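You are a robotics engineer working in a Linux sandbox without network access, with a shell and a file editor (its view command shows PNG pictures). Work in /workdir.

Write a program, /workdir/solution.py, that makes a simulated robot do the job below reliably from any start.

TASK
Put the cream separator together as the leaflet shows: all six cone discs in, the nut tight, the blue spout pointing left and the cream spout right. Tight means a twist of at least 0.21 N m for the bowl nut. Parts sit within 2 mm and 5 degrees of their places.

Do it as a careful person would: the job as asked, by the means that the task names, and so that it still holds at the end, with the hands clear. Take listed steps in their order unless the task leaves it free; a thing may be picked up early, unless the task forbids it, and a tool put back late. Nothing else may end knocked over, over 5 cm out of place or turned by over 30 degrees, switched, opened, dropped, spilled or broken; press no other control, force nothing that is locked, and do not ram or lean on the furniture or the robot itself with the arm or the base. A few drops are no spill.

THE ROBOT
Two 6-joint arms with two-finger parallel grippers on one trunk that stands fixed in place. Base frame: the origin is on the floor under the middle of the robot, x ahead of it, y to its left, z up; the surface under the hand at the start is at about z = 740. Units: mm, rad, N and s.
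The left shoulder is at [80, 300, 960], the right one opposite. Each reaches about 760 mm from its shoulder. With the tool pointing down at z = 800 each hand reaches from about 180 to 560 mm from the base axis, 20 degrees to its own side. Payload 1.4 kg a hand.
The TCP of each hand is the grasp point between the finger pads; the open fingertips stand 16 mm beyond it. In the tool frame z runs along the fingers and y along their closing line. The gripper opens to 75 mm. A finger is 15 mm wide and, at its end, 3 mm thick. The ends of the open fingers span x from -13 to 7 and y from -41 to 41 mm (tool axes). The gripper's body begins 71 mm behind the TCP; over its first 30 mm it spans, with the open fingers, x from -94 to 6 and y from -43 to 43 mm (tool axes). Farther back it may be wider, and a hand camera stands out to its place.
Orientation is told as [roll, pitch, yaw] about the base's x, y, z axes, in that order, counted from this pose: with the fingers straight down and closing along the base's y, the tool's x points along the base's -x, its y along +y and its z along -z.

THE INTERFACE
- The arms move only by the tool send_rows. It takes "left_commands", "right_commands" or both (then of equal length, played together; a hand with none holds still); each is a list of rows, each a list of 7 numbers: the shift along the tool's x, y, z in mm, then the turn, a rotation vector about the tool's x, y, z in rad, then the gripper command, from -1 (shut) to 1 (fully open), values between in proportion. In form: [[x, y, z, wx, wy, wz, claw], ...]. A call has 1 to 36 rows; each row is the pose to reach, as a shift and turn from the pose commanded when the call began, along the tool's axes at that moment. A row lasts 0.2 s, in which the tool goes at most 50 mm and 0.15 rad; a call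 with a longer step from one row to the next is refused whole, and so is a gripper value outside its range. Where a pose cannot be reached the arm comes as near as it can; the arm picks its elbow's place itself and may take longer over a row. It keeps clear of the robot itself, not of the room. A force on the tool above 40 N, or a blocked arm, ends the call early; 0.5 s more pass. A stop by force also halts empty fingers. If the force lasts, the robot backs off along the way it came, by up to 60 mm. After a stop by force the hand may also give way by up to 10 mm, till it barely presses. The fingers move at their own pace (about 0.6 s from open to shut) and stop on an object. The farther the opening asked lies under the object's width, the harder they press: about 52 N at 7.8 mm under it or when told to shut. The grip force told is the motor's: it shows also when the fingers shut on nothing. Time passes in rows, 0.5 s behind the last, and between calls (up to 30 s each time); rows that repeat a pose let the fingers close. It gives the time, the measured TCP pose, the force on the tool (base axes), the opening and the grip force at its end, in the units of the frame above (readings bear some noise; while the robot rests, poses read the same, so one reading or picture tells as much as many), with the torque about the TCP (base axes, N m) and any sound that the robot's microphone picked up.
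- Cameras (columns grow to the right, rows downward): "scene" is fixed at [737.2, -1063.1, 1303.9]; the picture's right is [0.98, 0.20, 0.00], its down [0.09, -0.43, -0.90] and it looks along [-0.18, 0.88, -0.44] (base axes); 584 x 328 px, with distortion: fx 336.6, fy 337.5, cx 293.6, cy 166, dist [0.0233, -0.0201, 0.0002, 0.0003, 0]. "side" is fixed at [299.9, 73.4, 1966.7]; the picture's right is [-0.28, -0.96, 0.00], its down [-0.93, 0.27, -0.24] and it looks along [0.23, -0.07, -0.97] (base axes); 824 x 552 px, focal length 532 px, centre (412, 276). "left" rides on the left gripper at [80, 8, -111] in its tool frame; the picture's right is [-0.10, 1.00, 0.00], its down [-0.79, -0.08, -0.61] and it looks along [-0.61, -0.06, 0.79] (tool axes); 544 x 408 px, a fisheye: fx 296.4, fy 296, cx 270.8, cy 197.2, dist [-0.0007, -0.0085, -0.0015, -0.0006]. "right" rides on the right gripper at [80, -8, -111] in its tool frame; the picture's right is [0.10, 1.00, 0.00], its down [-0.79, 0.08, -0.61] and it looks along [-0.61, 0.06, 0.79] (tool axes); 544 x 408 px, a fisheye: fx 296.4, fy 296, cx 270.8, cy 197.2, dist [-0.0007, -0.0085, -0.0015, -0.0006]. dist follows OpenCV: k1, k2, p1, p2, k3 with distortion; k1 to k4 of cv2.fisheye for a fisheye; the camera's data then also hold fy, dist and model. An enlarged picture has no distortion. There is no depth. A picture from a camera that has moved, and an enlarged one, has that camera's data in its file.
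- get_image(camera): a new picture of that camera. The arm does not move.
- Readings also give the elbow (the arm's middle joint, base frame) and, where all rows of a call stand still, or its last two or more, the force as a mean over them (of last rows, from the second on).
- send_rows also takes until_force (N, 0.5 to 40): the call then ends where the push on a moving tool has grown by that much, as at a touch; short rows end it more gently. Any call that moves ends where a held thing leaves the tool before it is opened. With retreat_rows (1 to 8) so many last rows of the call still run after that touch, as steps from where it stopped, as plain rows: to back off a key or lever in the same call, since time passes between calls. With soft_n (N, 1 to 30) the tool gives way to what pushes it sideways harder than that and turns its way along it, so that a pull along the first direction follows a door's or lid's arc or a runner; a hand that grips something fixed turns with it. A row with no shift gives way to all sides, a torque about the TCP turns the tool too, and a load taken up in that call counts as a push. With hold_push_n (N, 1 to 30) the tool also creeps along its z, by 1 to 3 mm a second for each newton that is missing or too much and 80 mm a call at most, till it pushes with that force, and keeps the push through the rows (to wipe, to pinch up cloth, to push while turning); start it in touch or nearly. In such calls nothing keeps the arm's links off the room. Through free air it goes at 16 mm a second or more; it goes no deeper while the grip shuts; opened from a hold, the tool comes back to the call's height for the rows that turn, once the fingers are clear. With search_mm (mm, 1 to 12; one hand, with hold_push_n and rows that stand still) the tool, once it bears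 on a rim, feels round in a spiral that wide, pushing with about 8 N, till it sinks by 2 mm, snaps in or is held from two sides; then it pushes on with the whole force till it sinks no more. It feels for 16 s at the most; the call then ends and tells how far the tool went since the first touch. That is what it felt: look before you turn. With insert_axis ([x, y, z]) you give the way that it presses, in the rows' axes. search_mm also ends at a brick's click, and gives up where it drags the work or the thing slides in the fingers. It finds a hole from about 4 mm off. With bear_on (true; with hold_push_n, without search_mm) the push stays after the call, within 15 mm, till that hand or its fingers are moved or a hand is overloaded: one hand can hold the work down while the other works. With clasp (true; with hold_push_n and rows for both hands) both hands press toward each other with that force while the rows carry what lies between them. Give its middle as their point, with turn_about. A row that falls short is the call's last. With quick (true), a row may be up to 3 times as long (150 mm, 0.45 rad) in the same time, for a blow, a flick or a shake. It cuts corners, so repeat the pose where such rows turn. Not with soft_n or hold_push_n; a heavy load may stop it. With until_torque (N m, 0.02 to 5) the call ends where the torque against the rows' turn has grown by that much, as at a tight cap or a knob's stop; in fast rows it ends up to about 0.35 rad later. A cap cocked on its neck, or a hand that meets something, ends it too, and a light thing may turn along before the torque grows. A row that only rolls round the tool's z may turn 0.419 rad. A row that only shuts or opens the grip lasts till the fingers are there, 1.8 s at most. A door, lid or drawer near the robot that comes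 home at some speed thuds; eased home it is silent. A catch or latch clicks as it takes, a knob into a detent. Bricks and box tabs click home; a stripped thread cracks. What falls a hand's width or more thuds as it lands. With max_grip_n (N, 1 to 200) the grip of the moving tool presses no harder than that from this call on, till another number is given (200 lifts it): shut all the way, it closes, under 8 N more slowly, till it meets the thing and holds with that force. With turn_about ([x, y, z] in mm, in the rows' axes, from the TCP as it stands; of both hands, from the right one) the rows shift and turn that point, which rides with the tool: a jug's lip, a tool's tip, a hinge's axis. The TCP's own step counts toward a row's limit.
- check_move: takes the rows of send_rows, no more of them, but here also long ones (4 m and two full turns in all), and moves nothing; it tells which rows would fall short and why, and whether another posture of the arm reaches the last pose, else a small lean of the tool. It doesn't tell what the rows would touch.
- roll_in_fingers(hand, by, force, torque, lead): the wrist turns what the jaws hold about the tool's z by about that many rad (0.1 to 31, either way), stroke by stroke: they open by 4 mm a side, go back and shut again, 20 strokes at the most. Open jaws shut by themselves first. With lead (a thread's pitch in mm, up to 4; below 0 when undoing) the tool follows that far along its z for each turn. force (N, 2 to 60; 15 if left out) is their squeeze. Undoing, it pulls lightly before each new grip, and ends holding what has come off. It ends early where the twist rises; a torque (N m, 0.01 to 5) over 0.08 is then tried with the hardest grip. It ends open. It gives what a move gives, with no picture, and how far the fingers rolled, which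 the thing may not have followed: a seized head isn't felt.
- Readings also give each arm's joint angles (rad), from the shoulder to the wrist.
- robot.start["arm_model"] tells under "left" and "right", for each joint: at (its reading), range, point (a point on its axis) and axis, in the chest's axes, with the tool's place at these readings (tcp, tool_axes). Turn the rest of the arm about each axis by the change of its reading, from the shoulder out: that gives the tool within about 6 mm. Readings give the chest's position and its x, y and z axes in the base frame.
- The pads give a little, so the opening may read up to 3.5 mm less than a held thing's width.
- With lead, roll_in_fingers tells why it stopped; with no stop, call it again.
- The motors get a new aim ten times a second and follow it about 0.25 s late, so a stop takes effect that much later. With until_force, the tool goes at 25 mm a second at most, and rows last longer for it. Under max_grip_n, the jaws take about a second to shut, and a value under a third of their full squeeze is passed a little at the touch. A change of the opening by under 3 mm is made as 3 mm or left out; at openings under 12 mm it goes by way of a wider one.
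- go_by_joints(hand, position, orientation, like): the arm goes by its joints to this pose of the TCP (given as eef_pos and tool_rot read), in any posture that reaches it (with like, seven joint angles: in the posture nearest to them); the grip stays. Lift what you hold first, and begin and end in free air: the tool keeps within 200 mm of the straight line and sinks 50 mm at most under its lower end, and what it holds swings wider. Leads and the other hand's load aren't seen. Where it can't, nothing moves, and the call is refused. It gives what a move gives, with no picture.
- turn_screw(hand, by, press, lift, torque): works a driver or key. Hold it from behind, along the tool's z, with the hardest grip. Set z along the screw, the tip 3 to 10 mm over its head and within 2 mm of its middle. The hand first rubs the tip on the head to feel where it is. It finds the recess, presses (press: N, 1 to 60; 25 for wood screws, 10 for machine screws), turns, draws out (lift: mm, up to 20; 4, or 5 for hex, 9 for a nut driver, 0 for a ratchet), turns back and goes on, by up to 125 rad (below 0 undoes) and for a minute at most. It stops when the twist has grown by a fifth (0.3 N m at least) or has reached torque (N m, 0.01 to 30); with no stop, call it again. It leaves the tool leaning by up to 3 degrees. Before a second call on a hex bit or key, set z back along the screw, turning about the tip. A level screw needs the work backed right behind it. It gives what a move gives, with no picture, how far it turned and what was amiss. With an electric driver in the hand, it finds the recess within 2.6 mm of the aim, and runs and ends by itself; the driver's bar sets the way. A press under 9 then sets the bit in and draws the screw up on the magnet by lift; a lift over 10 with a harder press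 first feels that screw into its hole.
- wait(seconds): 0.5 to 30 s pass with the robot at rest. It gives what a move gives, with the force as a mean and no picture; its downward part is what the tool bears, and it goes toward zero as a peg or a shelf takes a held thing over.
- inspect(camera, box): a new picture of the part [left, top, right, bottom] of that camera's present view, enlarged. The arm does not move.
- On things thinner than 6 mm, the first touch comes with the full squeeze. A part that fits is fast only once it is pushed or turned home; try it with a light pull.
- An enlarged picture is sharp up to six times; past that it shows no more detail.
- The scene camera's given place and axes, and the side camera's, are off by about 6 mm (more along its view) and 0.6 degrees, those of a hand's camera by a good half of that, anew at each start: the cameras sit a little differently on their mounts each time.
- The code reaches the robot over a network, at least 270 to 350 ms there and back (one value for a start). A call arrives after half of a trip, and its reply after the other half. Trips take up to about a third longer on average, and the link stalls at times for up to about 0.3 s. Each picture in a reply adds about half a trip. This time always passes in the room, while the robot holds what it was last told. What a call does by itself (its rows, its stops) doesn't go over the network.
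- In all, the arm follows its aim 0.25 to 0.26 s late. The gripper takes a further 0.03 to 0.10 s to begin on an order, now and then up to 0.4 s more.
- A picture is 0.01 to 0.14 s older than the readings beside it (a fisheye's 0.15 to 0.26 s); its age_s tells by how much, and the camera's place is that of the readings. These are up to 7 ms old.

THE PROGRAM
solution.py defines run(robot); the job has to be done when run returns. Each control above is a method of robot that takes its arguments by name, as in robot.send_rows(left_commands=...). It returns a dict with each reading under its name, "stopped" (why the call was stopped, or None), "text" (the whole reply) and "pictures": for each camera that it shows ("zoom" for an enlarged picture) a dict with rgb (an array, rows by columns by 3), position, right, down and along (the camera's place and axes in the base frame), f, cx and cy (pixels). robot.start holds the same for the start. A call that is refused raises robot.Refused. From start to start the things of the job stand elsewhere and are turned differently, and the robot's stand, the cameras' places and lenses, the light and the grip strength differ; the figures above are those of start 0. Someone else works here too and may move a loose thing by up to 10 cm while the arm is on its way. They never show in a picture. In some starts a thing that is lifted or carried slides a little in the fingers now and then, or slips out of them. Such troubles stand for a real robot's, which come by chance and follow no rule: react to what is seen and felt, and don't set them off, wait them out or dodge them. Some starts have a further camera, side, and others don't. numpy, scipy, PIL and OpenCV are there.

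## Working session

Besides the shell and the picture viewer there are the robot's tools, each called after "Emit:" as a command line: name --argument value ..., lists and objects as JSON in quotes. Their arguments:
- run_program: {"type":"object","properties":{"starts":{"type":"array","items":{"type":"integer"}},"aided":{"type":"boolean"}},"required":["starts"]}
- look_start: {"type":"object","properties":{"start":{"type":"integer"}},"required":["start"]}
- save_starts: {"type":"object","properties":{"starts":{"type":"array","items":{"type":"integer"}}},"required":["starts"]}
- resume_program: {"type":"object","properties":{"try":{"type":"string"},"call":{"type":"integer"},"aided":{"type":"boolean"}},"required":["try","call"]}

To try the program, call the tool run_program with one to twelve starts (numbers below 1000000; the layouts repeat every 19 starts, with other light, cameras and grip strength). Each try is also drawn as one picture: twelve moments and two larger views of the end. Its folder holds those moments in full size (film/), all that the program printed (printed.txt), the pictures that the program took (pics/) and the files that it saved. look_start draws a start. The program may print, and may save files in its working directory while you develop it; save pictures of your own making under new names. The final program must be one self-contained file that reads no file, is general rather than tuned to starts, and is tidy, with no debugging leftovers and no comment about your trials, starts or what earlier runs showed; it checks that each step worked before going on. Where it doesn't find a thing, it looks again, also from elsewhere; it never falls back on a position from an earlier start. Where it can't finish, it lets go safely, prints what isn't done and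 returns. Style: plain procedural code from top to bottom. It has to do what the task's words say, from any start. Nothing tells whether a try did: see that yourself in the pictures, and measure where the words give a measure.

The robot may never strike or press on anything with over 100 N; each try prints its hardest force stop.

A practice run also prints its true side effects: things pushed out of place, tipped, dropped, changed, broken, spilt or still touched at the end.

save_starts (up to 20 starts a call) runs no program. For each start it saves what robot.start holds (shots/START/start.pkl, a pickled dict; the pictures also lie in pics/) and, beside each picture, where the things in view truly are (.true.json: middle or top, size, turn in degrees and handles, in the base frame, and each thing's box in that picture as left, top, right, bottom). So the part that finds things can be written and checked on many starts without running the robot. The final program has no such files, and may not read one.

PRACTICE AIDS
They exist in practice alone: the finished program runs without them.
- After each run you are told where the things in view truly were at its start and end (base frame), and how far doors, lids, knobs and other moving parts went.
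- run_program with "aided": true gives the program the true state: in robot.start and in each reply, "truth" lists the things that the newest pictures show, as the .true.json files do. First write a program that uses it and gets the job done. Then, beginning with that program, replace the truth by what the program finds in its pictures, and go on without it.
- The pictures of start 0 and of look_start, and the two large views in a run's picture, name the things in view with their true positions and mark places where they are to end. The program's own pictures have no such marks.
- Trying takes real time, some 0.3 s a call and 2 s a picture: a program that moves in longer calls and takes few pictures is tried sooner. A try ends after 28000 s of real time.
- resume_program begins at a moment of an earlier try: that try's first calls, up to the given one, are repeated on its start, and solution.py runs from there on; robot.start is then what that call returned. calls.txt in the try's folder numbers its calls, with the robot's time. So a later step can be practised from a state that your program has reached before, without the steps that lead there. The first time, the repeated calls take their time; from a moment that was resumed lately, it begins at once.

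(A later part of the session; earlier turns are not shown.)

```bash
cd /workdir && cat src/07_finding.py src/08_moving.py src/09_room.py
```

```text
# ---------------------------------------------------------------- finding the parts

GRID_STEP, TILE = 5.0, 20
GRID = np.stack(np.meshgrid(np.arange(300, 900, GRID_STEP), np.arange(-800, 700, GRID_STEP), indexing='ij'), -1)
BOARD_TOP, PEG_REST = TABLE + 8, TABLE + 20
ON_BOARD = ['necked disc', 'ring', *DISCS]
BY_SIZE = ['can', 'cream spout', 'milk spout', 'chamber', 'hood', 'float', *ON_BOARD, 'nut']

# Brightness, redness and blueness against the bench's wood, as logarithms.
STEEL, BRASS = (-0.18, -0.09, 0.09), (-0.43, 0.13, -0.54)
COLOUR = {'ring': (-0.7, 0.04, -0.04), 'necked disc': BRASS, 'nut': BRASS, 'milk spout': (-0.42, -0.31, 0.41),
          'cream spout': (0.21, -0.08, -0.02), 'float': (-0.03, 0.36, -0.67)}


def pixels_of(picture, points):
    """Whole pixels of points in the camera's frame; those outside the view land on its masked border."""
    pixels = project(picture, points) * (points[..., 2:] > 5) + 0.5
    return np.clip(pixels, 0, np.array(picture['free'].shape[::-1]) - 1).astype(np.int32)


def ground_point(picture, pixel, height):
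    """Where the line of sight through a pixel of a wide picture meets a level plane."""
    off = (np.array(pixel) - [picture['cx'], picture['cy']]) / picture['f']
    angle, eye = np.linalg.norm(off) + 1e-9, eye_pose(picture)
    sight = eye[:3, :3] @ np.r_[off * np.sin(angle) / angle, np.cos(angle)]
    return eye[:3, 3] + sight * (height - eye[2, 3]) / min(sight[2], -1e-3)


def unclaimed(picture):
    """The pixels that neither the hand nor a known part covers."""
    free, back = np.ones(picture['free'].shape, np.uint8), inverse(eye_pose(picture))
    for name, part in world.parts.items():
        for shape, T in solids(part.kind, back @ part_pose(name, picture['stance'])):
            rings = [carry_points(T, circle(r, z, 16)) for r, z, _ in SECTION[shape]]
            if min(ring[:, 2].min() for ring in rings) > 5:
                for pair in zip(rings, rings[1:]):
                    outline = np.clip(project(picture, np.vstack(pair)), -5000, 5000).round().astype(np.int32)
                    cv2.fillConvexPoly(free, cv2.convexHull(outline), 0)
    return picture['free'] & (cv2.erode(free, np.ones((7, 7), np.uint8)) > 0)


def outline_scores(picture, free, T, edges, offsets):
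    """For a body at T, shifted by each of the offsets: how well its edges show, and the share of them in view."""
    back = inverse(eye_pose(picture))
    points, directions = carry_points(back @ T, edges[0]), edges[1] @ (back @ T)[:3, :3].T
    along = project(picture, points + 0.05 * directions) - project(picture, points)
    direction = np.round(np.arctan2(-along[:, 0], along[:, 1]) * BINS / np.pi).astype(np.int32) % BINS
    x, y = np.moveaxis(pixels_of(picture, (points + (offsets @ back[:3, :3].T)[:, None]).astype(np.float32)), -1, 0)
    nearness = min(1, 450 / np.linalg.norm(carry_points(back, T[:3, 3]))) ** 2
    shown, weights = free[y, x], nearness * edges[2] / (edges[2].sum() + 2)
    return np.array([(edge_level(picture, 2)[1][direction, y + 1, x + 1] * shown) @ weights, shown @ weights])


def scan(pictures, kind, rest):
    """How well the outline of a part in its resting pose shows in the pictures, for each place on the bench."""
    total = np.zeros((2, *GRID.shape[:2]))
    offsets = np.pad((GRID[:TILE, :TILE] - GRID[:TILE, :TILE].mean((0, 1))).reshape(-1, 2), ((0, 0), (0, 1)))
    for picture in pictures:
        eye, free, found = eye_pose(picture), unclaimed(picture), np.zeros_like(total)
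        for i, j in np.ndindex(len(GRID) // TILE, GRID.shape[1] // TILE):
            rows, columns = slice(i * TILE, (i + 1) * TILE), slice(j * TILE, (j + 1) * TILE)
            T = shifted(rest, [*GRID[rows, columns].mean((0, 1)), 0])
            middle = carry_points(inverse(eye), T[:3, 3])
            distance = np.linalg.norm(middle)
            if middle[2] > 0.4 * distance and distance < 850:
                edges = turned_edges(kind, carry_points(inverse(T), eye[:3, 3]), 7 * distance / picture['f'])
                found[:, rows, columns] = outline_scores(picture, free, T, edges, offsets).reshape(2, TILE, TILE)
        total += found + [cv2.dilate(layer, np.ones((3, 3))) for layer in found]
    return total[0] / (total[1] + 0.8)


def colour_of(picture, name):
    """A part's colour against the bench's wood; None if it is hidden."""
    back = inverse(eye_pose(picture))
    T, section = back @ part_pose(name, picture['stance']), SECTION[kind_of(name)]
    points = np.vstack([circle(r, z, 16) for r, z, _ in (section + np.roll(section, -1, 0)) / 2])
    points = points + 0.004 * (inverse(T)[:3, 3] - points)
    points = carry_points(T, points[~hidden(points, inverse(T)[:3, 3], section)])
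    for shape, place in blockers_of(name, picture):
        local = inverse(back @ place)
        points = points[~hidden(carry_points(local, points), local[:3, 3], SECTION[shape])]
    bench = carry_points(back, np.insert(GRID[20:90:4, 40:260:4].reshape(-1, 2), 2, TABLE, 1))
    colours = []
    for x, y in (pixels_of(picture, points).T, pixels_of(picture, bench).T):
        if picture['free'][y, x].sum() < 10:
            return None
        colours.append(np.log(np.median(picture['rgb'][y, x][picture['free'][y, x]], 0) + 3))
    red, green, blue = colours[0] - colours[1]
    return np.array([green, red - green, blue - green])


def has_its_colour(pictures, name):
    colours = [c for c in (colour_of(picture, name) for picture in pictures) if c is not None]
    return bool(colours) and (np.abs(np.median(colours, 0) - COLOUR.get(name, STEEL)) < [0.55, 0.2, 0.3]).all()


def tube_yaw(pictures, name):
    """The way a spout's tube points, judged by its outline in the pictures."""
    yaws, scores = np.arange(0, 360, 2) * DEG, []
    eyes = [eye_pose(picture)[:3, 3] for picture in pictures]
    for T in part_pose(name) @ pose(axes=spin(2, yaws)):
        sums = np.zeros(2)
        for picture, eye in zip(pictures, eyes):
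            points, directions, weights = turned_edges('tube', carry_points(inverse(T @ TUBE), eye), 6)
            weights *= ~hidden(carry_points(TUBE, points), carry_points(inverse(T), eye), SECTION[name])
            sums += outline_scores(picture, picture['free'], T @ TUBE, (points, directions, weights), np.zeros((1, 3)))[:, 0]
        scores.append(sums[0] / (sums[1] + 0.5))
    return yaws[np.argmax(scores)]


def borne_out(pictures, name):
    """Whether a part shows clearly at its believed place; if not, it is forgotten and nothing is learnt."""
    kept = world.mean.copy(), world.cov.copy()
    place = part_pose(name)[:3, 3]
    nearest = sorted(pictures, key=lambda picture: np.linalg.norm(eye_pose(picture)[:3, 3] - place))
    fits = sorted(observe(picture, name) for picture in nearest)
    if fits[-1] > 0.56 and fits[-2] > 0.45:
        return True
    world.mean, world.cov = kept
    del world.parts[name]
    return False


def find_base(pictures):
    """Looks for the separator's red base."""
    patches = []
    for picture in pictures:
        red, green, blue = np.moveaxis(cv2.blur(picture['rgb'], (3, 3)) + 3.0, -1, 0)
        mask = picture['free'] & (red > 1.9 * green) & (blue > 0.62 * green)
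        _, _, sizes, middles = cv2.connectedComponentsWithStats(mask.astype(np.uint8))
        for size, middle in zip(sizes[1:, 4], middles[1:]):
            place = ground_point(picture, middle, TABLE + 45)
            if size > 250 and 350 < place[0] < 900 and abs(place[1]) < 500:
                patches.append((size, *place[:2]))
    places = np.array(sorted(patches, reverse=True)).reshape(-1, 3)[:, 1:]
    for place in [np.median(places[:5], 0), *places[:4]] if len(places) else []:
        believe('base', None, pose([*place, TABLE]), spread_of(30, 0.5, 0.2))
        if borne_out(pictures, 'base'):
            return True
    return False


def find_parts(pictures, names):
    """Looks all over the bench for these parts, which are of one kind."""
    kind, names = kind_of(names[0]), list(names)
    for height in (PEG_REST, TABLE, BOARD_TOP) if names[0] in ON_BOARD else (TABLE, BOARD_TOP):
        scores = scan(pictures, kind, pose([0, 0, height]))
        for name, part in world.parts.items():
            scores[np.linalg.norm(GRID - part_pose(name)[:2, 3], axis=2) < RADIUS[kind] + RADIUS[part.kind] - 25] = 0
        for _ in range(len(names) + 5):
            best = np.unravel_index(np.argmax(scores), scores.shape)
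            if scores[best] < 0.08:
                break
            scores[np.linalg.norm(GRID - GRID[best], axis=2) < 0.5 * RADIUS[kind] + 10] = 0
            name, T = names[0], pose([*GRID[best], height])
            believe(name, None, T, spread_of(4, 0.5, 0.3))
            if not has_its_colour(pictures, name):
                del world.parts[name]
                continue
            if kind.endswith('spout'):
                believe(name, None, T @ pose(axes=spin(2, tube_yaw(pictures, name))), spread_of(4, 0.5, 0.3, 3))
            if borne_out(pictures, name):
                names.pop(0)
                if not names:
                    return


def find_missing(pictures):
    for kind in dict.fromkeys(map(kind_of, BY_SIZE)):
        names = [name for name in BY_SIZE if kind_of(name) == kind and name not in world.parts]
        if names:
            find_parts(pictures, names)


# ---------------------------------------------------------------- moving

DEAD_BAND = np.array([0.15, 0.38, 0.29, 0.28, 0.22, 0.21]) * DEG
STIFFNESS = np.array([80, 80, 80, 10, 10, 10]) * 1000.0
WEIGHT = {'ring': 0, 'disc': 0.15, 'necked disc': 0.3, 'hood': 1.8, 'nut': 0.3, 'milk spout': 1.3, 'cream spout': 1.1,
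          'chamber': 1.2, 'float': 0.2, 'can': 2.0}


def held_by(hand):
    return next((name for name, part in world.parts.items() if part.on == hand), None)


def send(hand, aims, opening=None, **options):
    """Sends the poses to aim at in one call, and keeps track of the last one."""
    arm = world.arms[hand]
    if opening is not None:
        arm.grip = float(np.clip(opening / 37.5 - 1, -1, 1))
    steps = [inverse(arm.aim) @ T for T in aims]
    rows = [[*map(float, T[:3, 3]), *map(float, turn_vector(T[:3, :3])), arm.grip] for T in steps]
    reply = note(world.robot.send_rows(**{hand + '_commands': rows}, **options))
    arm.aim, arm.moved = arm.read if reply['stopped'] else aims[-1], True
    return reply


def anchor(hand):
    """Tells the arm, in free air, to be where it is, so that its aim is known exactly."""
    arm = world.arms[hand]
    arm.aim, arm.sag, arm.moved = arm.read, np.zeros(6), True
    angles = Rotation.from_matrix(arm.aim[:3, :3] @ DOWN).as_euler('xyz')
    note(world.robot.go_by_joints(hand=hand, position=arm.aim[:3, 3].tolist(), orientation=angles.tolist()))


def between(start, end, step, swing=0.11):
    change = difference(end, start)
    count = int(np.ceil(max(np.linalg.norm(change[:3]) / step, np.linalg.norm(change[3:]) / swing, 1e-6)))
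    return [nudged(start, change * k / count) for k in range(1, count + 1)]


def strain(joints, point, force):
    """How far ahead of the joints their aims must lie for a point of the tool to exert this force."""
    here = carry_points(forward(joints), point)
    return np.array([(carry_points(forward(joints + 1e-4 * e), point) - here) @ force / 1e-4 for e in np.eye(6)]) / STIFFNESS


def follow(hand, path, forces=None, opening=None, **options):
    """Takes the tool through true poses, one to a row, leading each joint by its friction and its load."""
    arm, name, aims = world.arms[hand], held_by(hand), []
    point = carry_points(local_pose(name), [0, 0, HEIGHT[world.parts[name].kind] / 2]) if name else np.zeros(3)
    lift = np.array([0, 0, WEIGHT[world.parts[name].kind] if name else 0])
    reached = arm.joints
    for k, T in enumerate(path):
        joints = joints_for(hand, T)[0]
        led = joints + DEAD_BAND * np.clip((joints - reached) / (0.08 * DEG), -1, 1)
        reached = np.clip(reached, led - DEAD_BAND, led + DEAD_BAND)
        led += arm.sag + strain(joints, point, lift if forces is None else lift + forces[k])
        aims += between(aims[-1] if aims else arm.aim, shifted(forward(led), shoulder(hand)), 48, 0.145)
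    for first in range(0, len(aims), 32):
        piece = aims[first:first + 32]
        if send(hand, piece + piece[-1:] * (3 if first + 32 >= len(aims) else 0), opening, **options)['stopped']:
            return False
    return True


def eased(start, end, step):
    """The poses from start to end, one to a row, with a gentle start and a gentle stop."""
    change = difference(end, start)
    length = max(np.linalg.norm(change[:3]) / step, np.linalg.norm(change[3:]) / 0.13)
    t = np.linspace(0, 1, int(1.9 * length) + 5)[1:]
    return [nudged(start, change * share) for share in t ** 3 * (10 - 15 * t + 6 * t * t)]


def move(hand, *stops, step=44, free=True, **options):
    """Takes the tool through true poses along straight lines."""
    arm, path = world.arms[hand], [tool_pose(hand)]
    for stop in stops:
        path += eased(path[-1], stop, step)
    done = follow(hand, path[1:], **options)
    if done and free:
        arm.sag = np.clip(arm.sag + 0.25 * (joints_for(hand, stops[-1])[0] - arm.joints), -2 * DEG, 2 * DEG)
    return done


def settle(hand, T, within=1.2, tries=3):
    for _ in range(tries):
        error = difference(T, tool_pose(hand))
        if np.linalg.norm(error[:3] * [1, 1, 0.6]) < within and np.linalg.norm(error[3:]) < 0.7 * DEG:
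            break
        move(hand, T, step=10)


def set_grip(hand, opening, force=200):
    arm = world.arms[hand]
    send(hand, [arm.aim] * (6 if force < 200 else 3), opening, max_grip_n=force)
    return arm.opening


# ---------------------------------------------------------------- room to move
# The hand and what it holds are covered with balls (x, y, z, radius); all else is turned shapes.

FAR, CELL = 80.0, 0.5


def distance_map(section):
    """The distance to a turned shape, by height and radius."""
    outside = np.ones((int((190 + 2 * FAR) / CELL), int((90 + FAR) / CELL)), np.uint8)
    cv2.fillPoly(outside, [np.round((section[:, :2] + [0, FAR]) / CELL).astype(np.int32)], 0)
    return cv2.distanceTransform(outside, cv2.DIST_L2, cv2.DIST_MASK_PRECISE) * CELL


DISTANCE = {shape: distance_map(section) for shape, section in SECTION.items()}


def hand_balls(hand, opening):
    """The balls round the fingertips, and those round the rest of the hand."""
    z = np.array([14, 7, 0, -7, -14, -23, -33, -44, -56])
    half = np.interp(-z, -FINGER_OUTER[:, 2], FINGER_OUTER[:, 1]) / 2
    front = np.interp(-z, [-15, 3, 24, 62], [-4.6, -19.5, -32.2, -58]) + 0.7 * half
    back = 6.7 - 0.7 * half
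    fingers = np.vstack([np.c_[x, sign * (opening / 2 + half), z, half]
                         for x in (front, (front + back) / 2, back) for sign in (1, -1)])
    body = [(x, y, depth, 6) for x in (0, -30, -60, -88) for y in (-37, -18, 0, 18, 37) for depth in (-72, -95)]
    camera = [(x, y * SIDE[hand], depth, 0) for x in (80, 108) for y in (-3, 8, 19) for depth in (-106, -128)]
    wrist = [(60, 0, -125, 14), (30, 0, -130, 14), (-44, 0, -125, 32), (-44, 0, -160, 34), (-95, 0, -180, 42),
             (-44, 0, -200, 42), (-44, 0, -240, 42)]
    return fingers[fingers[:, 2] > -15], np.vstack([fingers[fingers[:, 2] <= -15], body, camera, wrist])


def part_balls(kind, T):
    rings = [carry_points(place, circle(r, z, int(r / 2.5) + 1)) for shape, place in solids(kind, T)
             for r, z, _ in np.vstack([SECTION[shape], (SECTION[shape][1:] + SECTION[shape][:-1]) / 2])]
    points = np.vstack(rings)
    points = points[np.unique(np.round(points / 12), axis=0, return_index=True)[1]]
    return np.c_[points, np.full(len(points), 2)]


def note_fixtures():
    """Takes from the first look where the pegs and the crank stand, and which part of the bench is known to be there."""
    base = part_pose('base')[:3, 3]
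    world.fixtures = [('crank', pose(base + [0, 0, 29], spin(1, np.pi / 2)))]
    pegs = {name: np.r_[part_pose(name)[:2, 3], TABLE] for name in ON_BOARD
            if name in world.parts and part_pose(name)[2, 3] > BOARD_TOP + 6}
    for name, place in pegs.items():
        world.fixtures += [('board', pose(place)), ('peg', pose(place))]
        if name == 'ring' and len(pegs) > 1:
            way = sorted((other - place for other in pegs.values()), key=np.linalg.norm)[1]
            for angle in np.arctan2(way[1], way[0]) + np.arange(4) * np.pi / 2:
                world.fixtures.append(('bar', pose(place + [0, 0, 16], spin(2, angle) @ spin(1, np.pi / 2))))
    feet = [carry_points(part_pose(name), circle(RADIUS[part.kind], 0, 12)) for name, part in world.parts.items()]
    world.bench = cv2.convexHull(np.vstack(feet)[:, :2].astype(np.float32))


def obstacles(*without):
    return world.fixtures + [solid for name, part in world.parts.items() if part.on not in SIDE and name not in without
                             for solid in solids(part.kind, part_pose(name))]


def gap(poses, balls, things, walls=True):
    """For each pose, how near the balls come to the things, and to the bench and the leaflet behind the base."""
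    points = carry_points(poses, balls[:, :3]).astype(np.float32)
    least = np.full(points.shape[:-1], FAR, np.float32)
    if not points.size:
        return least.min(-1)
    if walls:
        base = part_pose('base')[:3, 3]
        leaflet = np.maximum(base[0] + 195 - points[..., 0], base[1] + 80 - points[..., 1])
        least = np.minimum(least, np.minimum(points[..., 2] - TABLE, leaflet))
    low, high = points.reshape(-1, 3).min(0), points.reshape(-1, 3).max(0)
    for shape, T in things:
        middle = carry_points(T, [0, 0, HEIGHT[shape] / 2])
        if np.linalg.norm(middle - np.clip(middle, low, high)) < np.hypot(RADIUS[shape], HEIGHT[shape] / 2) + 60:
            x, y, z = np.moveaxis((points - T[:3, 3].astype(np.float32)) @ T[:3, :3].astype(np.float32), -1, 0)
            rows, columns = DISTANCE[shape].shape
            at = np.clip((z + FAR) / CELL, 0, rows - 1), np.minimum(np.sqrt(x * x + y * y) / CELL, columns - 1)
            least = np.minimum(least, DISTANCE[shape][at[0].astype(np.int32), at[1].astype(np.int32)])
    return (least - balls[:, 3]).min(-1)


def reach_margin(hand, tools):
    """How far within the arm's reach and its joints' ranges these poses lie, on a scale like that of the gaps."""
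    joints, slack = joints_for(hand, tools)
    return np.minimum((slack - 4) / 2, 60 * (np.minimum(joints - JOINT_LOW, JOINT_HIGH - joints).min(-1) - 0.02))


def drawn_in(hand, T, least=0):
    """T, brought toward the shoulder by that much at least, and as far as the arm's reach demands."""
    way = (shoulder(hand) - T[:3, 3]) * [1, 1, 0]
    tries = shifted(T, np.arange(least, 300, 10)[:, None] * way / np.linalg.norm(way))
    return tries[np.argmax(joints_for(hand, tries)[1] > 6)]


def route(hand, goal, opening):
    """The stops on the way to a pose that best keeps the hand and its load off all things, and within reach."""
    start, name, things = tool_pose(hand), held_by(hand), obstacles()
    balls = np.vstack(hand_balls(hand, opening))
    if name:
        balls = np.vstack([balls, part_balls(kind_of(name), local_pose(name))])
    ways = [[goal]]
    for height in np.arange(min(start[2, 3], goal[2, 3]) + 30, 1140, 40):
        for pull in (0, 90):
            stops = [drawn_in(hand, raised(T, max(0, height - T[2, 3])), pull) for T in (start, goal)]
            ways.append([T for T, end in zip(stops, (start, goal)) if not np.allclose(T, end)] + [goal])
    best, least = None, np.inf
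    for way in ways:
        poses = np.array([T for a, b in zip([start] + way, way) for T in between(a, b, 15, 0.1)])
        cost = len(poses) + 5 * len(way) + 30 * np.sum(np.maximum(0, -reach_margin(hand, poses)))
        if cost < least:
            room = gap(poses, balls, things)
            cost += np.sum(np.maximum(0, 30 - room) ** 2 / 25 + 50 * np.maximum(0, 7 - room))
        if cost < least:
            best, least = way, cost
    return best


def travel(hand, goal, opening=None):
    return move(hand, *route(hand, goal, world.arms[hand].opening if opening is None else opening), opening=opening)
```

```bash
cd /workdir && cat src/10_planning.py src/11_handling.py src/12_job.py
```

```text
# ---------------------------------------------------------------- choosing grips

def grip(wall, low, top, opening, width, force, tilts, slant=0, lean=0):
    """wall: the radius at which the fingers pinch a wall (0: they take the part between them); low and top: the
    heights of the fingers' lowest corner and of the gripped face's top; slant: how far the part may lean on its way
    over the spindle; lean: that of the wall."""
    return SimpleNamespace(wall=wall, low=low, top=top, opening=opening, width=width, force=force,
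                           tilts=np.array(tilts) * DEG, slant=slant * DEG, lean=lean * DEG)


GRIP = {
    'ring': grip(33.8, -3, 4, 16, 4.3, 10, (40, 44, 47, 50), slant=16),
    'disc': grip(0, -6.5, 1, 75, 58.5, 15, (38, 42, 45, 48, 51), slant=10),
    'necked disc': grip(0, 20, 36, 45, 23.8, 20, (40, 45, 50, 55)),
    'hood': grip(0, 53, 67, 55, 32.8, 30, (45, 50, 55, 60, 64)),
    'nut': grip(0, 3.5, 12, 43, 27.4, 20, (40, 43, 46, 49), slant=6),
    'milk spout': grip(60, 24, 42, 16, 4.5, 200, (45, 50, 55)),
    'cream spout': grip(60, 24, 42, 16, 4.5, 200, (45, 50, 55)),
    'chamber': grip(34.5, 42, 56, 16, 4.5, 200, (50, 55, 59, 62)),
    'float': grip(0, 13, 25, 26, 11.5, 15, (42, 47, 51), slant=8),
    'can': grip(82.8, 66, 86, 28, 5, 200, (50, 55, 60, 65, 69), lean=7),
}
FINGER_CORNER = np.array([6.7, 0, 15])
TURNS = np.arange(36) * 10 * DEG


def way_down(arrival, hover, gates, seat):
    """Heights of a part's foot above the base's: on arriving over the spindle, just before it can first catch, past
    each place where it may catch (at the last of them it is let go), and when it sits."""
    return SimpleNamespace(arrival=arrival, hover=hover, gates=gates, seat=seat)


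WAY_DOWN = {
    'ring': way_down(204, 140, [124], 108),
    **{name: way_down(204, 178, [162, 120 + 4 * n], 114 + 4 * n) for n, name in enumerate(DISCS)},
    'necked disc': way_down(204, 178, [162, 144], 137.5),
    'hood': way_down(204, 144, [129, 115], 112),
    'nut': way_down(204, 194, [186], 188),
    'milk spout': way_down(204, 111, [97], 100),
    'cream spout': way_down(204, 153, [133], 136),
    'chamber': way_down(204, 183, [169], 172),
    'float': way_down(244, 208, [198], 198),
    'can': way_down(244, 233, [219], 222),
}
NUT_DOWN = WAY_DOWN['hood'].seat + HEIGHT['hood']
POINTING = {'milk spout': np.pi / 2, 'cream spout': -np.pi / 2}


def on_axis(height):
    return pose(carry_points(part_pose('base'), [0, 0, height]))


def upright(T):
    return pose(T[:3, 3], spin(2, yaw_of(T)))


def grip_pose(kind, tilt, side=0, flat=False):
    """The tool's pose in the frame of a part, which may lie flat on a surface that the fingers can't pass."""
    way = GRIP[kind]
    low = max(way.low, 0.3) if flat else way.low
    axes = spin(0, -side * way.lean) @ tool_axes(tilt, 0)
    ahead = max(0, (way.top - low) * np.tan(tilt) - 7) / 3
    return pose([ahead, side * way.wall, low] - axes @ FINGER_CORNER, axes)


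def grips_of(kind, flat):
    """All grips on a part: a row for each tilt and side, a column for each turn round it."""
    first = [grip_pose(kind, tilt, side, flat) for tilt in GRIP[kind].tilts for side in ((1, -1) if GRIP[kind].wall else (0,))]
    return pose(axes=spin(2, TURNS)) @ np.array(first)[:, None]


def slanted(kind, T, grips, angle):
    """The tool's poses for grips on a part at T, tilted further by the angle about the part's top."""
    tools, top = T @ grips, carry_points(T, [0, 0, HEIGHT[kind]])
    yaw = np.arctan2(tools[..., 1, 2], tools[..., 0, 2])
    return pose(top, spin(2, yaw) @ spin(1, -angle) @ spin(2, -yaw)) @ shifted(tools, -top)


def effort(hand, kind, tools, highest, T, things):
    """What it costs in risk to hold a part at T with the tool in these poses, and to reach the highest ones."""
    margin = np.minimum(reach_margin(hand, tools), reach_margin(hand, highest))
    near, (tips, rest) = margin > 0, hand_balls(hand, GRIP[kind].opening)
    apart = [(shape, P) for shape, P in things
             if shape == 'bar' or shape != 'board' and np.linalg.norm(P[:2, 3] - T[:2, 3]) > 15]
    room = np.minimum(gap(tools[near], rest, things), gap(tools[near], tips, apart, walls=False))
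    margin[near] = np.minimum(margin[near], room - 4)
    return np.where(margin > 0, 6 / np.maximum(margin, 1e-3), np.inf) + 0.5 * joints_for(hand, tools)[0][..., 4] ** 2


def bench_effort(name, T, things):
    """The effort of each hand's grips on a part at T."""
    kind = kind_of(name)
    tools = T @ grips_of(kind, T[2, 3] < BOARD_TOP + 6)
    return np.array([effort(hand, kind, tools, raised(tools, 30), T, things) for hand in SIDE])


def base_effort(hand, name, grips, things):
    """The effort of setting a part on the base with these grips."""
    kind, down = kind_of(name), WAY_DOWN[name]
    facing = pose(axes=spin(2, POINTING.get(name, 0.0)))
    T, above = on_axis(down.gates[-1]) @ facing, on_axis(down.arrival) @ facing
    costs = []
    for slant in {0.0, GRIP[kind].slant / 2, GRIP[kind].slant}:
        tools, highest = slanted(kind, T, grips, slant), slanted(kind, above, grips, slant + 4 * DEG)
        costs.append(effort(hand, kind, tools, highest, T, things) + 0.1 * slant / DEG)
    return np.min(costs, 0)


def free_spots(name, things):
    """Places on the bench where a part can be set down, and what it costs for each way that it may point there."""
    kind = kind_of(name)
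    balls, found = part_balls(kind, np.eye(4)), []
    for spot in GRID[::4, ::4].reshape(-1, 2):
        if cv2.pointPolygonTest(world.bench, tuple(spot), True) > 0.8 * RADIUS[kind]:
            turns = TURNS if name in POINTING else np.zeros(1)
            room = gap(pose([*spot, TABLE], spin(2, turns)), balls, things, walls=False) - 6
            if room.max() > 0:
                found.append((pose([*spot, TABLE]), np.where(room > 0, 6 / np.maximum(room, 1e-3), np.inf) + 0 * TURNS))
    return found


def plan(name):
    """The next move toward the base: a hand, its grip on the part, and the place on the bench where it is to go first
    (None for the base). Going by way of the bench turns a spout round, or passes a part to the other hand."""
    kind, things, T = kind_of(name), obstacles(name), upright(part_pose(name))
    grips = grips_of(kind, T[2, 3] < BOARD_TOP + 6)
    own = np.zeros((2, *grips.shape[:2]))
    if name in POINTING:
        room = [gap(grips, np.vstack(hand_balls(hand, GRIP[kind].opening)), [('tube', TUBE)], walls=False) for hand in SIDE]
        own = np.where(np.array(room) > 8, 0, np.inf)
    picking = bench_effort(name, T, things) + own
    direct = np.array([base_effort(hand, name, grips, things) for hand in SIDE])
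    if name not in POINTING:
        direct = direct.min(2, keepdims=True) + own
    holding, targets = direct, np.full(direct.shape, None)
    if np.min(picking + direct) > 5 and np.isfinite(picking).any():
        spots = free_spots(name, things)
        efforts = np.array([bench_effort(name, spot, things) for spot, _ in spots]).reshape(-1, *own.shape)
        efforts = np.stack([np.roll(efforts, -turn, -1) + own for turn in range(len(TURNS))], 1).reshape(-1, *own.shape)
        places = [spot @ pose(axes=spin(2, yaw)) for spot, _ in spots for yaw in TURNS]
        for _ in range(3 if spots else 0):
            onward = 3 + (efforts + holding).min((1, 2, 3)) + np.ravel([cost for _, cost in spots])
            relay = efforts + onward[:, None, None, None]
            holding, targets = np.minimum(direct, relay.min(0)), np.where(relay.min(0) < direct, relay.argmin(0), None)
    best = np.unravel_index(np.argmin(picking + holding), own.shape)
    if not np.isfinite((picking + holding)[best]):
        return None
    return SimpleNamespace(hand=list(SIDE)[best[0]], grip=grips[best[1:]], cost=(picking + holding)[best],
                           spot=None if targets[best] is None else places[targets[best]])


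# ---------------------------------------------------------------- handling the parts

SEEN, THREAD = 0.42, 2.0


def look(hand, *names, wide=False):
    """Takes one picture, and tells for each of the parts whether it shows near its believed place."""
    picture = take_picture(hand, None if wide else zoom_box(hand, names))
    return [observe(picture, name, SEEN) >= SEEN for name in names]


def parking(hand):
    return pose([280, 480 * SIDE[hand], 1000], tool_axes(20 * DEG, 15 * DEG * SIDE[hand]))


def park(hand):
    if np.linalg.norm(difference(parking(hand), tool_pose(hand))[:3]) > 40:
        travel(hand, parking(hand))


def use(hand):
    park('left' if hand == 'right' else 'right')


def holds(hand, name):
    width = GRIP[kind_of(name)].width
    return max(width - 4, 0.4 * width) < world.arms[hand].opening < width + 4


def foot_of(name):
    return part_pose(name)[2, 3] - part_pose('base')[2, 3]


def below(name):
    """The base and the last part on it that shows, by which the hand finds its way there."""
    parts = [other for other in ORDER[1:ORDER.index(name)] if other not in ('nut', 'float')]
    return (['base'] if ORDER.index(name) < ORDER.index('cream spout') else []) + parts[-1:]


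def let_go(hand, name):
    """Eases off whatever the hand presses on, opens, and rises till the fingers are clear."""
    arm, way = world.arms[hand], GRIP[kind_of(name)]
    arm.sag = np.zeros(6)
    send(hand, [arm.read] * 2)
    T = part_pose(name)
    set_grip(hand, way.opening)
    believe(name, None, T, spread_of(2, 4, 2, 2))
    move(hand, drawn_in(hand, raised(tool_pose(hand), way.top - way.low + 25)), step=15)


def lose(hand, name):
    print(f'The {kind_of(name)} has left the fingers.')
    del world.parts[name]
    set_grip(hand, GRIP[kind_of(name)].opening)


def take(hand, name, grip):
    """Picks a part up, and finds how it sits in the fingers."""
    way, on_base = GRIP[kind_of(name)], world.parts[name].on == 'base'

    def tool(height):
        return raised(upright(part_pose(name)) @ grip, height)

    use(hand)
    travel(hand, drawn_in(hand, tool(75)), way.opening)
    loosen(name, spread_of(3, 2, 0.5, 2))
    if not look(hand, name, wide=True)[0]:
        del world.parts[name]
        return False
    if reach_margin(hand, tool(0)) < -1:
        return False
    move(hand, tool(way.top - way.low + 10), step=25)
    look(hand, name)
    move(hand, tool(0), step=10)
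    settle(hand, tool(0))
    set_grip(hand, 0, way.force)
    if not holds(hand, name):
        let_go(hand, name)
        return False
    rise = max(10, WAY_DOWN[name].arrival - foot_of(name)) if on_base else 40
    believe(name, hand, inverse(tool_pose(hand)) @ part_pose(name), spread_of(1.5, 1.5, 3, 2))
    move(hand, drawn_in(hand, raised(tool_pose(hand), rise)), step=12)
    if not holds(hand, name):
        lose(hand, name)
        return False
    if not look(hand, name)[0]:
        loosen(name, spread_of(4, 4, 8, 5))
        look(hand, name)
    return True


def carry(hand, name, goal):
    """Takes the held part to a pose of the tool; False if it slips out on the way."""
    for _ in range(3):
        arrived = travel(hand, goal)
        if not holds(hand, name):
            lose(hand, name)
            return False
        if arrived:
            break
    return True


def set_down(hand, name, spot):
    """Sets the held part on the bench, pointing as the spot does if the hand can turn so far."""
    kind, grip = kind_of(name), inverse(local_pose(name))
    spot = raised(spot, max(0, 1 - carry_points(grip, FINGER_CORNER)[2]))
    if name not in POINTING:
        tools = spot @ pose(axes=spin(2, TURNS)) @ grip
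        spot = spot @ pose(axes=spin(2, TURNS[np.argmin(effort(hand, kind, tools, raised(tools, 30), spot, obstacles()))]))
    if carry(hand, name, drawn_in(hand, raised(spot @ grip, 35))):
        move(hand, raised(spot @ grip, -1), step=10, free=False)
        let_go(hand, name)
        T = upright(part_pose(name))
        believe(name, None, raised(T, TABLE - T[2, 3]), spread_of(4, 0.5, 0.3, 2))


def over_base(hand, name, yaw, height):
    """The tool's pose that has the held part on the spindle's line, slanted no more than the reach demands."""
    kind, T = kind_of(name), on_axis(height) @ pose(axes=spin(2, yaw))
    for slant in np.arange(0, GRIP[kind].slant + 7 * DEG, DEG):
        tool = slanted(kind, T, inverse(local_pose(name)), slant)
        if joints_for(hand, tool)[1] > 7:
            break
    return tool


def lower(hand, name, yaw, height):
    """Lowers the held part to a height; where it catches, it is pressed lightly and nudged to all sides."""
    for sideways, down in ((0, 0), (1.5, 1.5), (2.5, 2), (3.5, 3)):
        if sideways:
            forces = [(sideways * np.cos(2.83 * (k // 2)), sideways * np.sin(2.83 * (k // 2)), -down) for k in range(20)]
            follow(hand, [over_base(hand, name, yaw, foot_of(name))] * 22, np.array(forces + [(0, 0, -down)] * 2))
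        move(hand, over_base(hand, name, yaw, height), step=9, free=False)
        if foot_of(name) < height + 6.5 or not holds(hand, name):
            return True
    return False


def line_up(hand, name, yaw, height):
    """Brings the held part onto the spindle's line by sight."""
    for _ in range(3):
        loosen(name, spread_of(1.5, 1.5, 2, 2))
        seen = look(hand, name, *below(name))
        goal = over_base(hand, name, yaw, height)
        near = np.linalg.norm(difference(goal, tool_pose(hand))[:2]) < 4
        settle(hand, goal, 0.9)
        if near and seen[0] and any(seen[1:]):
            break


def set_on(hand, name):
    """Brings the held part over the spindle, lines it up, lowers it and lets go."""
    down, yaw = WAY_DOWN[name], POINTING.get(name)
    if yaw is None:
        grips = pose(axes=spin(2, TURNS)) @ inverse(local_pose(name))
        yaw = TURNS[np.argmin(base_effort(hand, name, grips, obstacles()))]
    if not carry(hand, name, over_base(hand, name, yaw, down.arrival)):
        return
    for _ in range(3):
        line_up(hand, name, yaw, down.arrival)
        move(hand, over_base(hand, name, yaw, down.hover), step=12)
        if name != 'float':
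            line_up(hand, name, yaw, down.hover)
        settle(hand, over_base(hand, name, yaw, down.hover), 0.9, 1)
        if all(lower(hand, name, yaw, height) for height in down.gates):
            break
        move(hand, over_base(hand, name, yaw, down.arrival), step=12)
    let_go(hand, name)


def sits(hand, name):
    """Looks where a part that was let go over the spindle has come to rest, and tells whether that is its place."""
    seat, T = WAY_DOWN[name].seat, inverse(part_pose('base')) @ part_pose(name)
    fall, play = max(0, T[2, 3] - seat), 2 if ORDER.index(name) > ORDER.index('nut') else 0.7
    believe(name, 'base', pose([0, 0, seat], spin(2, yaw_of(T))), spread_of(play, 1.5, 1.5, 3))
    if name in ('milk spout', 'cream spout', 'float'):
        travel(hand, view_of(hand, on_axis(seat + 20)[:3, 3]))
    picture = take_picture(hand, zoom_box(hand, [name, *below(name)]))
    for other in below(name):
        observe(picture, other, SEEN)
    if observe(picture, name, SEEN) < SEEN:
        believe(name, 'base', pose([0, 0, seat + fall / 2 + 5], spin(2, yaw_of(T))), spread_of(3, fall / 2 + 8, 5, 5))
        if observe(picture, name, SEEN) < SEEN:
            del world.parts[name]
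            return False
    T = local_pose(name)
    if abs(T[2, 3] - seat) > (5 if name == 'float' else 2.4) or lean_of(T) > 3.5 * DEG:
        return False
    if name != 'nut':
        pin(name, seat)
    T = local_pose(name)
    return np.linalg.norm(T[:2, 3]) < 1.8 and abs(wrap(yaw_of(T) - POINTING.get(name, yaw_of(T)))) < 2.5 * DEG


def view_of(hand, point):
    """A pose from which the hand's camera looks down on a point, past the fingers."""
    way = point - shoulder(hand)
    heading = np.arctan2(way[1], way[0])
    axes = tool_axes(38 * DEG, heading)
    return drawn_in(hand, pose(point + spin(2, heading) @ [-220, 0, 140] - axes @ CAMERA_ON_HAND, axes))


def nut_tool(foot, heading):
    return on_axis(foot) @ pose(axes=spin(2, heading)) @ grip_pose('nut', 75 * DEG)


def widest_swing(hand):
    """The headings, clockwise, through which a hand can best carry the nut round."""
    headings = np.arange(140, -141, -5) * DEG
    tools = nut_tool(NUT_DOWN, headings)
    costs = effort(hand, 'nut', tools, raised(tools, 20), on_axis(NUT_DOWN), obstacles('nut'))
    for count in range(26, 7, -1):
        sums = np.convolve(np.minimum(costs, 1e3), np.ones(count), 'valid')
        first = np.argmin(sums)
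        if costs[first:first + count].max() < 3:
            return headings[first:first + count]
    return headings[:0]


def tighten():
    """Screws the nut down stroke by stroke, till it stands on the hood and twice in a row stops the hand's turn."""
    swings = {hand: widest_swing(hand) for hand in SIDE}
    hand = max(SIDE, key=lambda hand: len(swings[hand]))
    arm, swing = world.arms[hand], swings[hand]
    if not len(swing):
        return False
    use(hand)
    foot, stops = foot_of('nut'), 0
    travel(hand, nut_tool(foot + 20, swing[-1]), 50)
    look(hand, 'hood', 'nut')
    move(hand, nut_tool(foot, swing[-1]), step=10)
    for stroke in range(45):
        heading = np.arctan2(*tool_pose(hand)[1::-1, 2])
        follow(hand, nut_tool(foot, np.linspace(heading, swing[0], 3 + int(abs(swing[0] - heading) / 0.13))[1:]))
        if stroke == 0:
            look(hand, 'hood', 'nut')
        settle(hand, nut_tool(foot, swing[0]), tries=2)
        set_grip(hand, 0, 30)
        if not holds(hand, 'nut'):
            break
        free = follow(hand, nut_tool(foot, swing[1:]), np.tile([0, 0, -1.5], (len(swing), 1)), until_torque=0.3)
        turned = swing[0] - np.arctan2(*tool_pose(hand)[1::-1, 2])
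        arm.sag = np.zeros(6)
        send(hand, [arm.read] * 2)
        set_grip(hand, 50)
        foot = max(NUT_DOWN, foot - THREAD * turned / (2 * np.pi))
        believe('nut', 'base', pose([0, 0, foot]), spread_of(0.3, 1.5, 0.5))
        if not free or stroke % 4 == 3:
            look(hand, 'hood', 'nut')
            foot = foot_of('nut')
        stops = stops + 1 if not free and foot < NUT_DOWN + 1.5 else 0
        if stops == 2:
            break
    set_grip(hand, 50)
    move(hand, raised(tool_pose(hand), 25), step=12)
    return stops == 2
# ---------------------------------------------------------------- the job

# Where a hand goes to look over the bench: x, y toward its own side, z, tilt and heading toward its own side.
FIRST_VIEWS = [(350, 330, 1030, 12, 15), (340, 230, 1030, 18, -35), (360, 300, 1020, 36, -12)]
OTHER_VIEWS = [(430, 380, 1050, 25, 25), (440, 180, 1080, 30, -30), (300, 150, 1000, 8, -40)]


def survey(views):
    pictures = []
    for hand in SIDE:
        use(hand)
        for x, y, z, tilt, heading in views:
            travel(hand, pose([x, y * SIDE[hand], z], tool_axes(tilt * DEG, heading * DEG * SIDE[hand])))
            pictures.append(mask_hand(take_picture(hand)))
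    return pictures


def first_look():
    """Finds how the cameras sit, the base and the parts."""
    pictures = []
    for hand, arm in world.arms.items():
        pictures.append(dict(world.robot.start['pictures'][hand], hand=hand, stance=stance(), opening=arm.opening))
        observe_fingers(pictures[-1])
        anchor(hand)
    for hand in SIDE:
        for x, y, z, tilt, heading in FIRST_VIEWS:
            move(hand, pose([x, y * SIDE[hand], z], tool_axes(tilt * DEG, heading * DEG * SIDE[hand])))
            pictures.append(take_picture(hand))
        observe_fingers(pictures[-3])
        move(hand, parking(hand))
    pictures = [mask_hand(picture) for picture in pictures]
    if not find_base(pictures):
        return False
    find_missing(pictures)
    note_fixtures()
    discs = sorted((world.parts[name] for name in DISCS if name in world.parts), key=lambda part: part.T[0, 3])
    for name, part in zip(DISCS, discs):
        world.parts[name], world.slots[name] = part, part.slot
    return True


def find_again(name):
    for views in (FIRST_VIEWS, OTHER_VIEWS):
        find_missing(survey(views))
        if name in world.parts:
            return True
    return False


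def fit(name):
    """Gets one part into its place."""
    for _ in range(9):
        if name not in world.parts and not find_again(name):
            return False
        step = plan(name)
        if step is None:
            return False
        if not take(step.hand, name, step.grip):
            continue
        if step.spot is not None:
            set_down(step.hand, name, step.spot)
            continue
        set_on(step.hand, name)
        if name in world.parts and sits(step.hand, name):
            return name != 'nut' or tighten()
    return False


def run(robot):
    start_belief(robot)
    left_to_do = list(ORDER)
    if first_look():
        while left_to_do and fit(left_to_do[0]):
            left_to_do.pop(0)
        for hand in SIDE:
            park(hand)
    print('Not done: ' + ', '.join(left_to_do) if left_to_do else 'The separator is put together.')
```

```bash
cd /workdir && cat dev/dbg.py dev/full.py dev/mk.sh dev/plan1.py dev/lay.py dev/sub.py dev/show.py
```

```text
# ---- development aids (never part of the final program)
import pickle, time, functools
NAME={'sealing ring':'ring','cone disc':'disc','bowl hood':'hood','bowl nut':'nut','float chamber':'chamber','milk can':'can'}
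DBG=SimpleNamespace(n=0,save=True,quiet=False,moves=False,log=[],calls=0,last=None,lines=[],depth=0,echo=False,clock=0,truth=False)
np.set_printoptions(suppress=True,precision=1,linewidth=170)
def say(*a):
    line=' '.join(str(x) for x in a); DBG.lines.append('[%d] '%DBG.calls+'  '*DBG.depth+line)
    if DBG.echo: print(DBG.lines[-1])
    else: open('trace.txt','a').write(DBG.lines[-1]+'\n')
def true_things(tr):
    out=[]
    for t in tr:
        k=NAME.get(t['name'],t['name'])
        if k not in SECTION: continue
        y=t['yaw']*DEG; c=np.array(t['centre'][:2])
        if k.endswith('spout'): c=c-37*np.array([np.cos(y),np.sin(y)])
        out.append([k,pose([*c,t['foot_top_z'][0]],spin(2,y)),t])
    return out
_match=match
def match(picture,expected,prior,edges_at):
    r=_match(picture,expected,prior,edges_at); DBG.match=(r[0],expected,edges_at); return r
_observe=observe
def observe(picture,name,need=0.5):
    fit=_observe(picture,name,need); T,E,edges_at=DBG.match
    if DBG.quiet: return fit
    DBG.n+=1; W=eye_pose(picture)@T
    say('see#%d'%DBG.n,picture['hand'][0],'z' if picture.get('model') is None else 'w',name,'fit %.2f'%fit,'OK' if fit>=need else 'NO','at',W[:3,3],'axis',W[:2,2]/DEG,*(['yaw %.1f'%(yaw_of(W)/DEG)] if 'spout' in name else []),'inno',difference(T,E)[:3])
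    if DBG.save:
        im=(255*(picture['rgb']/255.)**0.7).astype(np.uint8)
        for u in drawn(picture,T,edges_at(T,5))[0]: cv2.circle(im,(int(u[0]*8),int(u[1]*8)),6,(0,255,0) if fit>=need else (255,0,0),-1,cv2.LINE_AA,3)
        im=np.ascontiguousarray(im[::-1,::-1]); cv2.putText(im,'%d %s %.2f'%(DBG.n,name,fit),(4,16),0,0.55,(255,255,0),1)
        cv2.imwrite('see_%03d.jpg'%DBG.n,im[...,::-1],[1,80])
    return fit
def tell(hand,what=''):
    a=world.arms[hand]; T=tool_pose(hand)
    say(what,hand[0],'tcp',T[:3,3],'open %.1f'%a.opening,'F',a.force,'M',np.round(a.torque*100))
def truth_now(*kinds):
    r=world.robot.get_image(camera='side' if 'side' in world.robot.start['pictures'] else 'scene')
    for k,T,t in true_things(r.get('truth',[])):
        if k in kinds: say('TRUE',k,T[:3,3],'top',t['foot_top_z'][1],'tilt',t['tilt'],'yaw',t['yaw'])
def snap(tag,cam='scene',X=None,half=25):
    p=world.robot.start['pictures'][cam]; c=project(p,carry_points(inverse(camera_pose(p)),np.array(X,float)))
    im=world.robot.inspect(camera=cam,box=[int(c[0]-half),int(c[1]-half),int(c[0]+half),int(c[1]+half)])['pictures']['zoom']['rgb']
    cv2.imwrite('snap_%s.jpg'%tag,(255*(im/255.)**0.7).astype(np.uint8)[...,::-1])
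def checkpoint(tag):
    d={k:v for k,v in vars(world).items() if k!='robot'}; d['_start']=world.robot.start; d['_calls']=DBG.calls
    d['_start']={k:v for k,v in d['_start'].items() if k!='pictures'}|{'pictures':{c:{k:v for k,v in p.items() if k!='rgb'} for c,p in d['_start']['pictures'].items()}}
    pickle.dump(d,open('world_%03d.pkl'%DBG.calls,'wb')); say('CHECKPOINT',tag)
class Counted:
    def __init__(s,robot,start=None): s.r=robot; s.start=start or robot.start; s.Refused=robot.Refused
    def __getattr__(s,k):
        f=getattr(s.r,k)
        def g(**kw):
            DBG.calls+=1; r=f(**kw); DBG.last=r; DBG.clock=r.get('clock',DBG.clock)
            if r.get('truth'): DBG.truth=r['truth']
            if r.get('stopped'): say('STOPPED',r['stopped'])
            if r.get('sound'): say('SOUND',r['sound'])
            if k=='wait': say('wait')
            return r
        return g
def restore(robot,path):
    d=pickle.load(open(path,'rb')); DBG.calls=d.pop('_calls'); st=d.pop('_start'); vars(world).update(d); world.robot=Counted(robot,st)
    if 'left_eef_pos' in robot.start: note(robot.start)
def short(x):
    if isinstance(x,SimpleNamespace): return '{'+' '.join('%s=%s'%(k,'%.0f'%(v/DEG) if k in('tilt','heading','slant') else short(v)) for k,v in vars(x).items())+'}'
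    if isinstance(x,np.ndarray): return '<%s y%.0f>'%(x[:3,3].round(),yaw_of(x)/DEG) if x.shape==(4,4) else str(x) if x.size<8 else '..'
    if isinstance(x,(float,np.floating)): return '%.1f'%x
    if isinstance(x,(list,tuple)): return '('+','.join(short(v) for v in x[:4])+')'
    if isinstance(x,dict): return '..'
    return getattr(x,'__name__',None) or str(x)
def traced(name,quiet=False,after=None,before=None):
    if name not in globals(): return
    f=globals()[name]
    def g(*a,**k):
        if before: before(*a,**k)
        say('>',name,*map(short,a)); DBG.depth+=1; q=DBG.quiet; DBG.quiet=q or quiet
        try: r=f(*a,**k)
        finally: DBG.depth-=1; DBG.quiet=q
        if r is not None: say('<',name,short(r))
        if after: after(r,*a,**k)
        return r
    globals()[name]=g
def watched(name,after):
    if name not in globals(): return
    f=globals()[name]
    def g(*a,**k):
        r=f(*a,**k); after(r,*a,**k); return r
    globals()[name]=g
# ---- tracing of the whole job
DBG.save=True
def _pl(r,name):
    if r is not None:
        G=upright(part_pose(name))@r.grip; say('PLAN',name,r.hand,'tilt %.0f head %.0f cost %.1f'%(np.arccos(-G[2,2])/DEG,np.arctan2(G[1,2],G[0,2])/DEG,r.cost),'spot',None if r.spot is None else short(r.spot),'slack %.0f'%joints_for(r.hand,G)[1])
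    else: say('PLAN',name,'NONE')
watched('plan',_pl)
watched('set_grip',lambda r,h,o,f=200: o==0 and tell(h,'gripped'))
watched('lower',lambda r,h,n,y,z: tell(h,'lowered %s to %.0f is %.1f off %s lean %.1f'%(r,z,foot_of(n),part_pose(n)[:2,3]-on_axis(foot_of(n))[:2,3],lean_of(part_pose(n))/DEG)))
_follow=follow
def follow(hand,path,forces=None,opening=None,**o):
    r=_follow(hand,path,forces,opening,**o)
    if forces is not None: tell(hand,('stroke' if o else 'wiggled')+' %s'%r)
    return r
def _si(r,h,n):
    say('SITS',n,r,*((local_pose(n)[:3,3],'lean %.1f yaw %.1f'%(lean_of(local_pose(n))/DEG,yaw_of(local_pose(n))/DEG)) if n in world.parts else ()))
    if DBG.truth: say('TRUTH',' | '.join('%s %s z%.0f t%s%s'%(k,T[:2,3],T[2,3],t['tilt'],' y%s'%t['yaw'] if 'spout' in k or k=='nut' else '') for k,T,t in true_things(DBG.truth) if np.linalg.norm(T[:2,3]-part_pose('base')[:2,3])<25 and (k==kind_of(n) or k in('hood','nut','necked disc') or ORDER.index(n)>10>1 and k not in('disc','ring'))),'axis',on_axis(WAY_DOWN[n].seat)[:3,3])
watched('sits',_si)
def _ti(r):
    if DBG.truth: say('TRUTH',[t for t in DBG.truth if 'nut' in t['name']])
watched('tighten',_ti)
def _ro(r,h,g,o):
    poses=np.array([T for a,b in zip([tool_pose(h)]+r,r) for T in between(a,b,15,0.1)]); n=held_by(h); balls=np.vstack(hand_balls(h,o)+((part_balls(kind_of(n),local_pose(n)),) if n else ()))
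    g=gap(poses,balls,obstacles()); m=reach_margin(h,poses).min()
    if g.min()<10 or m<0: say('route',h[0],[tuple(T[:3,3].round().astype(int).tolist()) for T in r],'gap %.0f (ends %.0f %.0f) reach %.1f'%(g.min(),g[0],g[-1],m))
watched('route',_ro)
for n in ('take','set_on','set_down','tighten','find_again','draw_near'): traced(n)
traced('first_look',quiet=True,after=lambda r:say('missing',[n for n in ORDER if n not in world.parts]))
traced('find_missing',quiet=True)
traced('fit',before=lambda n:(checkpoint(n+' clock %.0f'%DBG.clock)))
_run=run
def run(robot):
    t0=time.strftime('%H:%M'); _run(Counted(robot)); say('END clock',DBG.clock); print('calls',DBG.calls,'clock',DBG.clock,'wall',t0,time.strftime('%H:%M'))
#!/bin/bash
cd /workdir
cat src/[0-9]*.py dev/dbg.py "$@" > solution.py
from core import *; load(g=globals())
exec(open('/workdir/dev/dbg.py').read())
DBG.echo=True
def setup(L):
    vars(world).update(pickle.load(open('/workdir/tmp/found%d.pkl'%L,'rb')))
    for h,a in world.arms.items(): world.mean[a.plays]=0
    if part_pose('ring')[2,3]<755: believe('ring',None,pose([404,325,760]),spread_of(1,1,1))
    note_fixtures()
def desc(p,T):
    G=T@p.grip; return '%s t%d h%d c%.1f'%(p.hand[0].upper(),round(np.arccos(-G[2,2])/DEG),round(np.arctan2(G[1,2],G[0,2])/DEG),p.cost)
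if __name__=='__main__':
  for L in map(int,sys.argv[1:]):
    setup(L); out=[]; t0=time.time()
    for name in ORDER:
        s=name[:5]+':'
        for k in range(4):
            p=plan(name)
            if p is None:
                s+=' NONE'; T=upright(part_pose(name)); k=kind_of(name); tools=T@grips_of(k,True)
                for h in SIDE:
                    sl=joints_for(h,tools)[1]; tips,rest=hand_balls(h,GRIP[k].opening); ok=gap(tools,rest,obstacles(name))>4
                    s+=' %s slack %.0f free %.0f'%(h[0],sl.max(),np.where(ok,sl,-999).max())
                break
            s+=' '+desc(p,upright(part_pose(name)))
            if p.spot is None: break
            s+=' ->(%d,%d)'%tuple(p.spot[:2,3]); believe(name,None,p.spot,spread_of(1,1,1))
        believe(name,'base',pose([0,0,WAY_DOWN[name].seat],spin(2,POINTING.get(name,0.))),spread_of(1,1,1))
        if 'NONE' in s or '->' in s or p.cost>4.6: out.append(s)
    print(L,'%.0fs'%(time.time()-t0),' | '.join(out),flush=True)
from core import *; load('01','02','03','04','05','06','07','08',g=globals())
exec(open('/workdir/dev/dbg.py').read())
from base import truth, STARTS
def layout(L):
    seen=[]
    for s in STARTS:
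        if s%19!=L: continue
        for k,T,t in true_things(truth(s)):
            if not any(k==k2 and np.linalg.norm(T[:3,3]-T2[:3,3])<25 for k2,T2 in seen): seen.append((k,T))
    return seen
def board(L):
    for s in STARTS:
        if s%19==L:
            for t in truth(s):
                if t['name']=='peg board': return t
if __name__=='__main__':
    for L in range(19):
        seen=layout(L); r=lambda T:'%d/%d'%(np.hypot(T[0,3]-60,T[1,3]-300),np.hypot(T[0,3]-60,T[1,3]+300))
        print(L,len(seen),' '.join('%s(%d,%d%s)%s'%(k[:5],T[0,3],T[1,3],',y%d'%(yaw_of(T)/DEG) if 'spout' in k else '',r(T)) for k,T in sorted(seen,key=lambda a:a[0]) if k!='disc'))
        print('      discs',' '.join(r(T) for k,T in seen if k=='disc'))
    print({t['name'] for s in STARTS for t in truth(s)})
def sub(path,*pairs):
    path='/workdir/'+path; s=open(path).read()
    for a,b in pairs:
        if isinstance(a,tuple): i=s.index(a[0]); a=s[i:s.index(a[1],i+1)] if a[1] else s[i:]
        assert s.count(a)==1,(path,s.count(a),a)
        s=s.replace(a,b)
    open(path,'w').write(s)
import sys,cv2,numpy as np,glob
sys.path.insert(0,'/workdir/dev')
from base import montage
d=sorted(glob.glob('/workdir/runs/'+sys.argv[1]+'*'))[0]; size=int(sys.argv[2]); ims=[]
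for a in sys.argv[3:]:
    f=f'{d}/see_{int(a):03d}.jpg' if a.isdigit() else f'{d}/snap_{a}.jpg' if '.' not in a else f'{d}/{a}'
    im=cv2.imread(f)[...,::-1]; k=size/max(im.shape[:2]); ims.append(cv2.resize(im,None,fx=k,fy=k,interpolation=cv2.INTER_AREA))
montage(ims,min(len(ims),1400//size),'/workdir/tmp/a.png')
```

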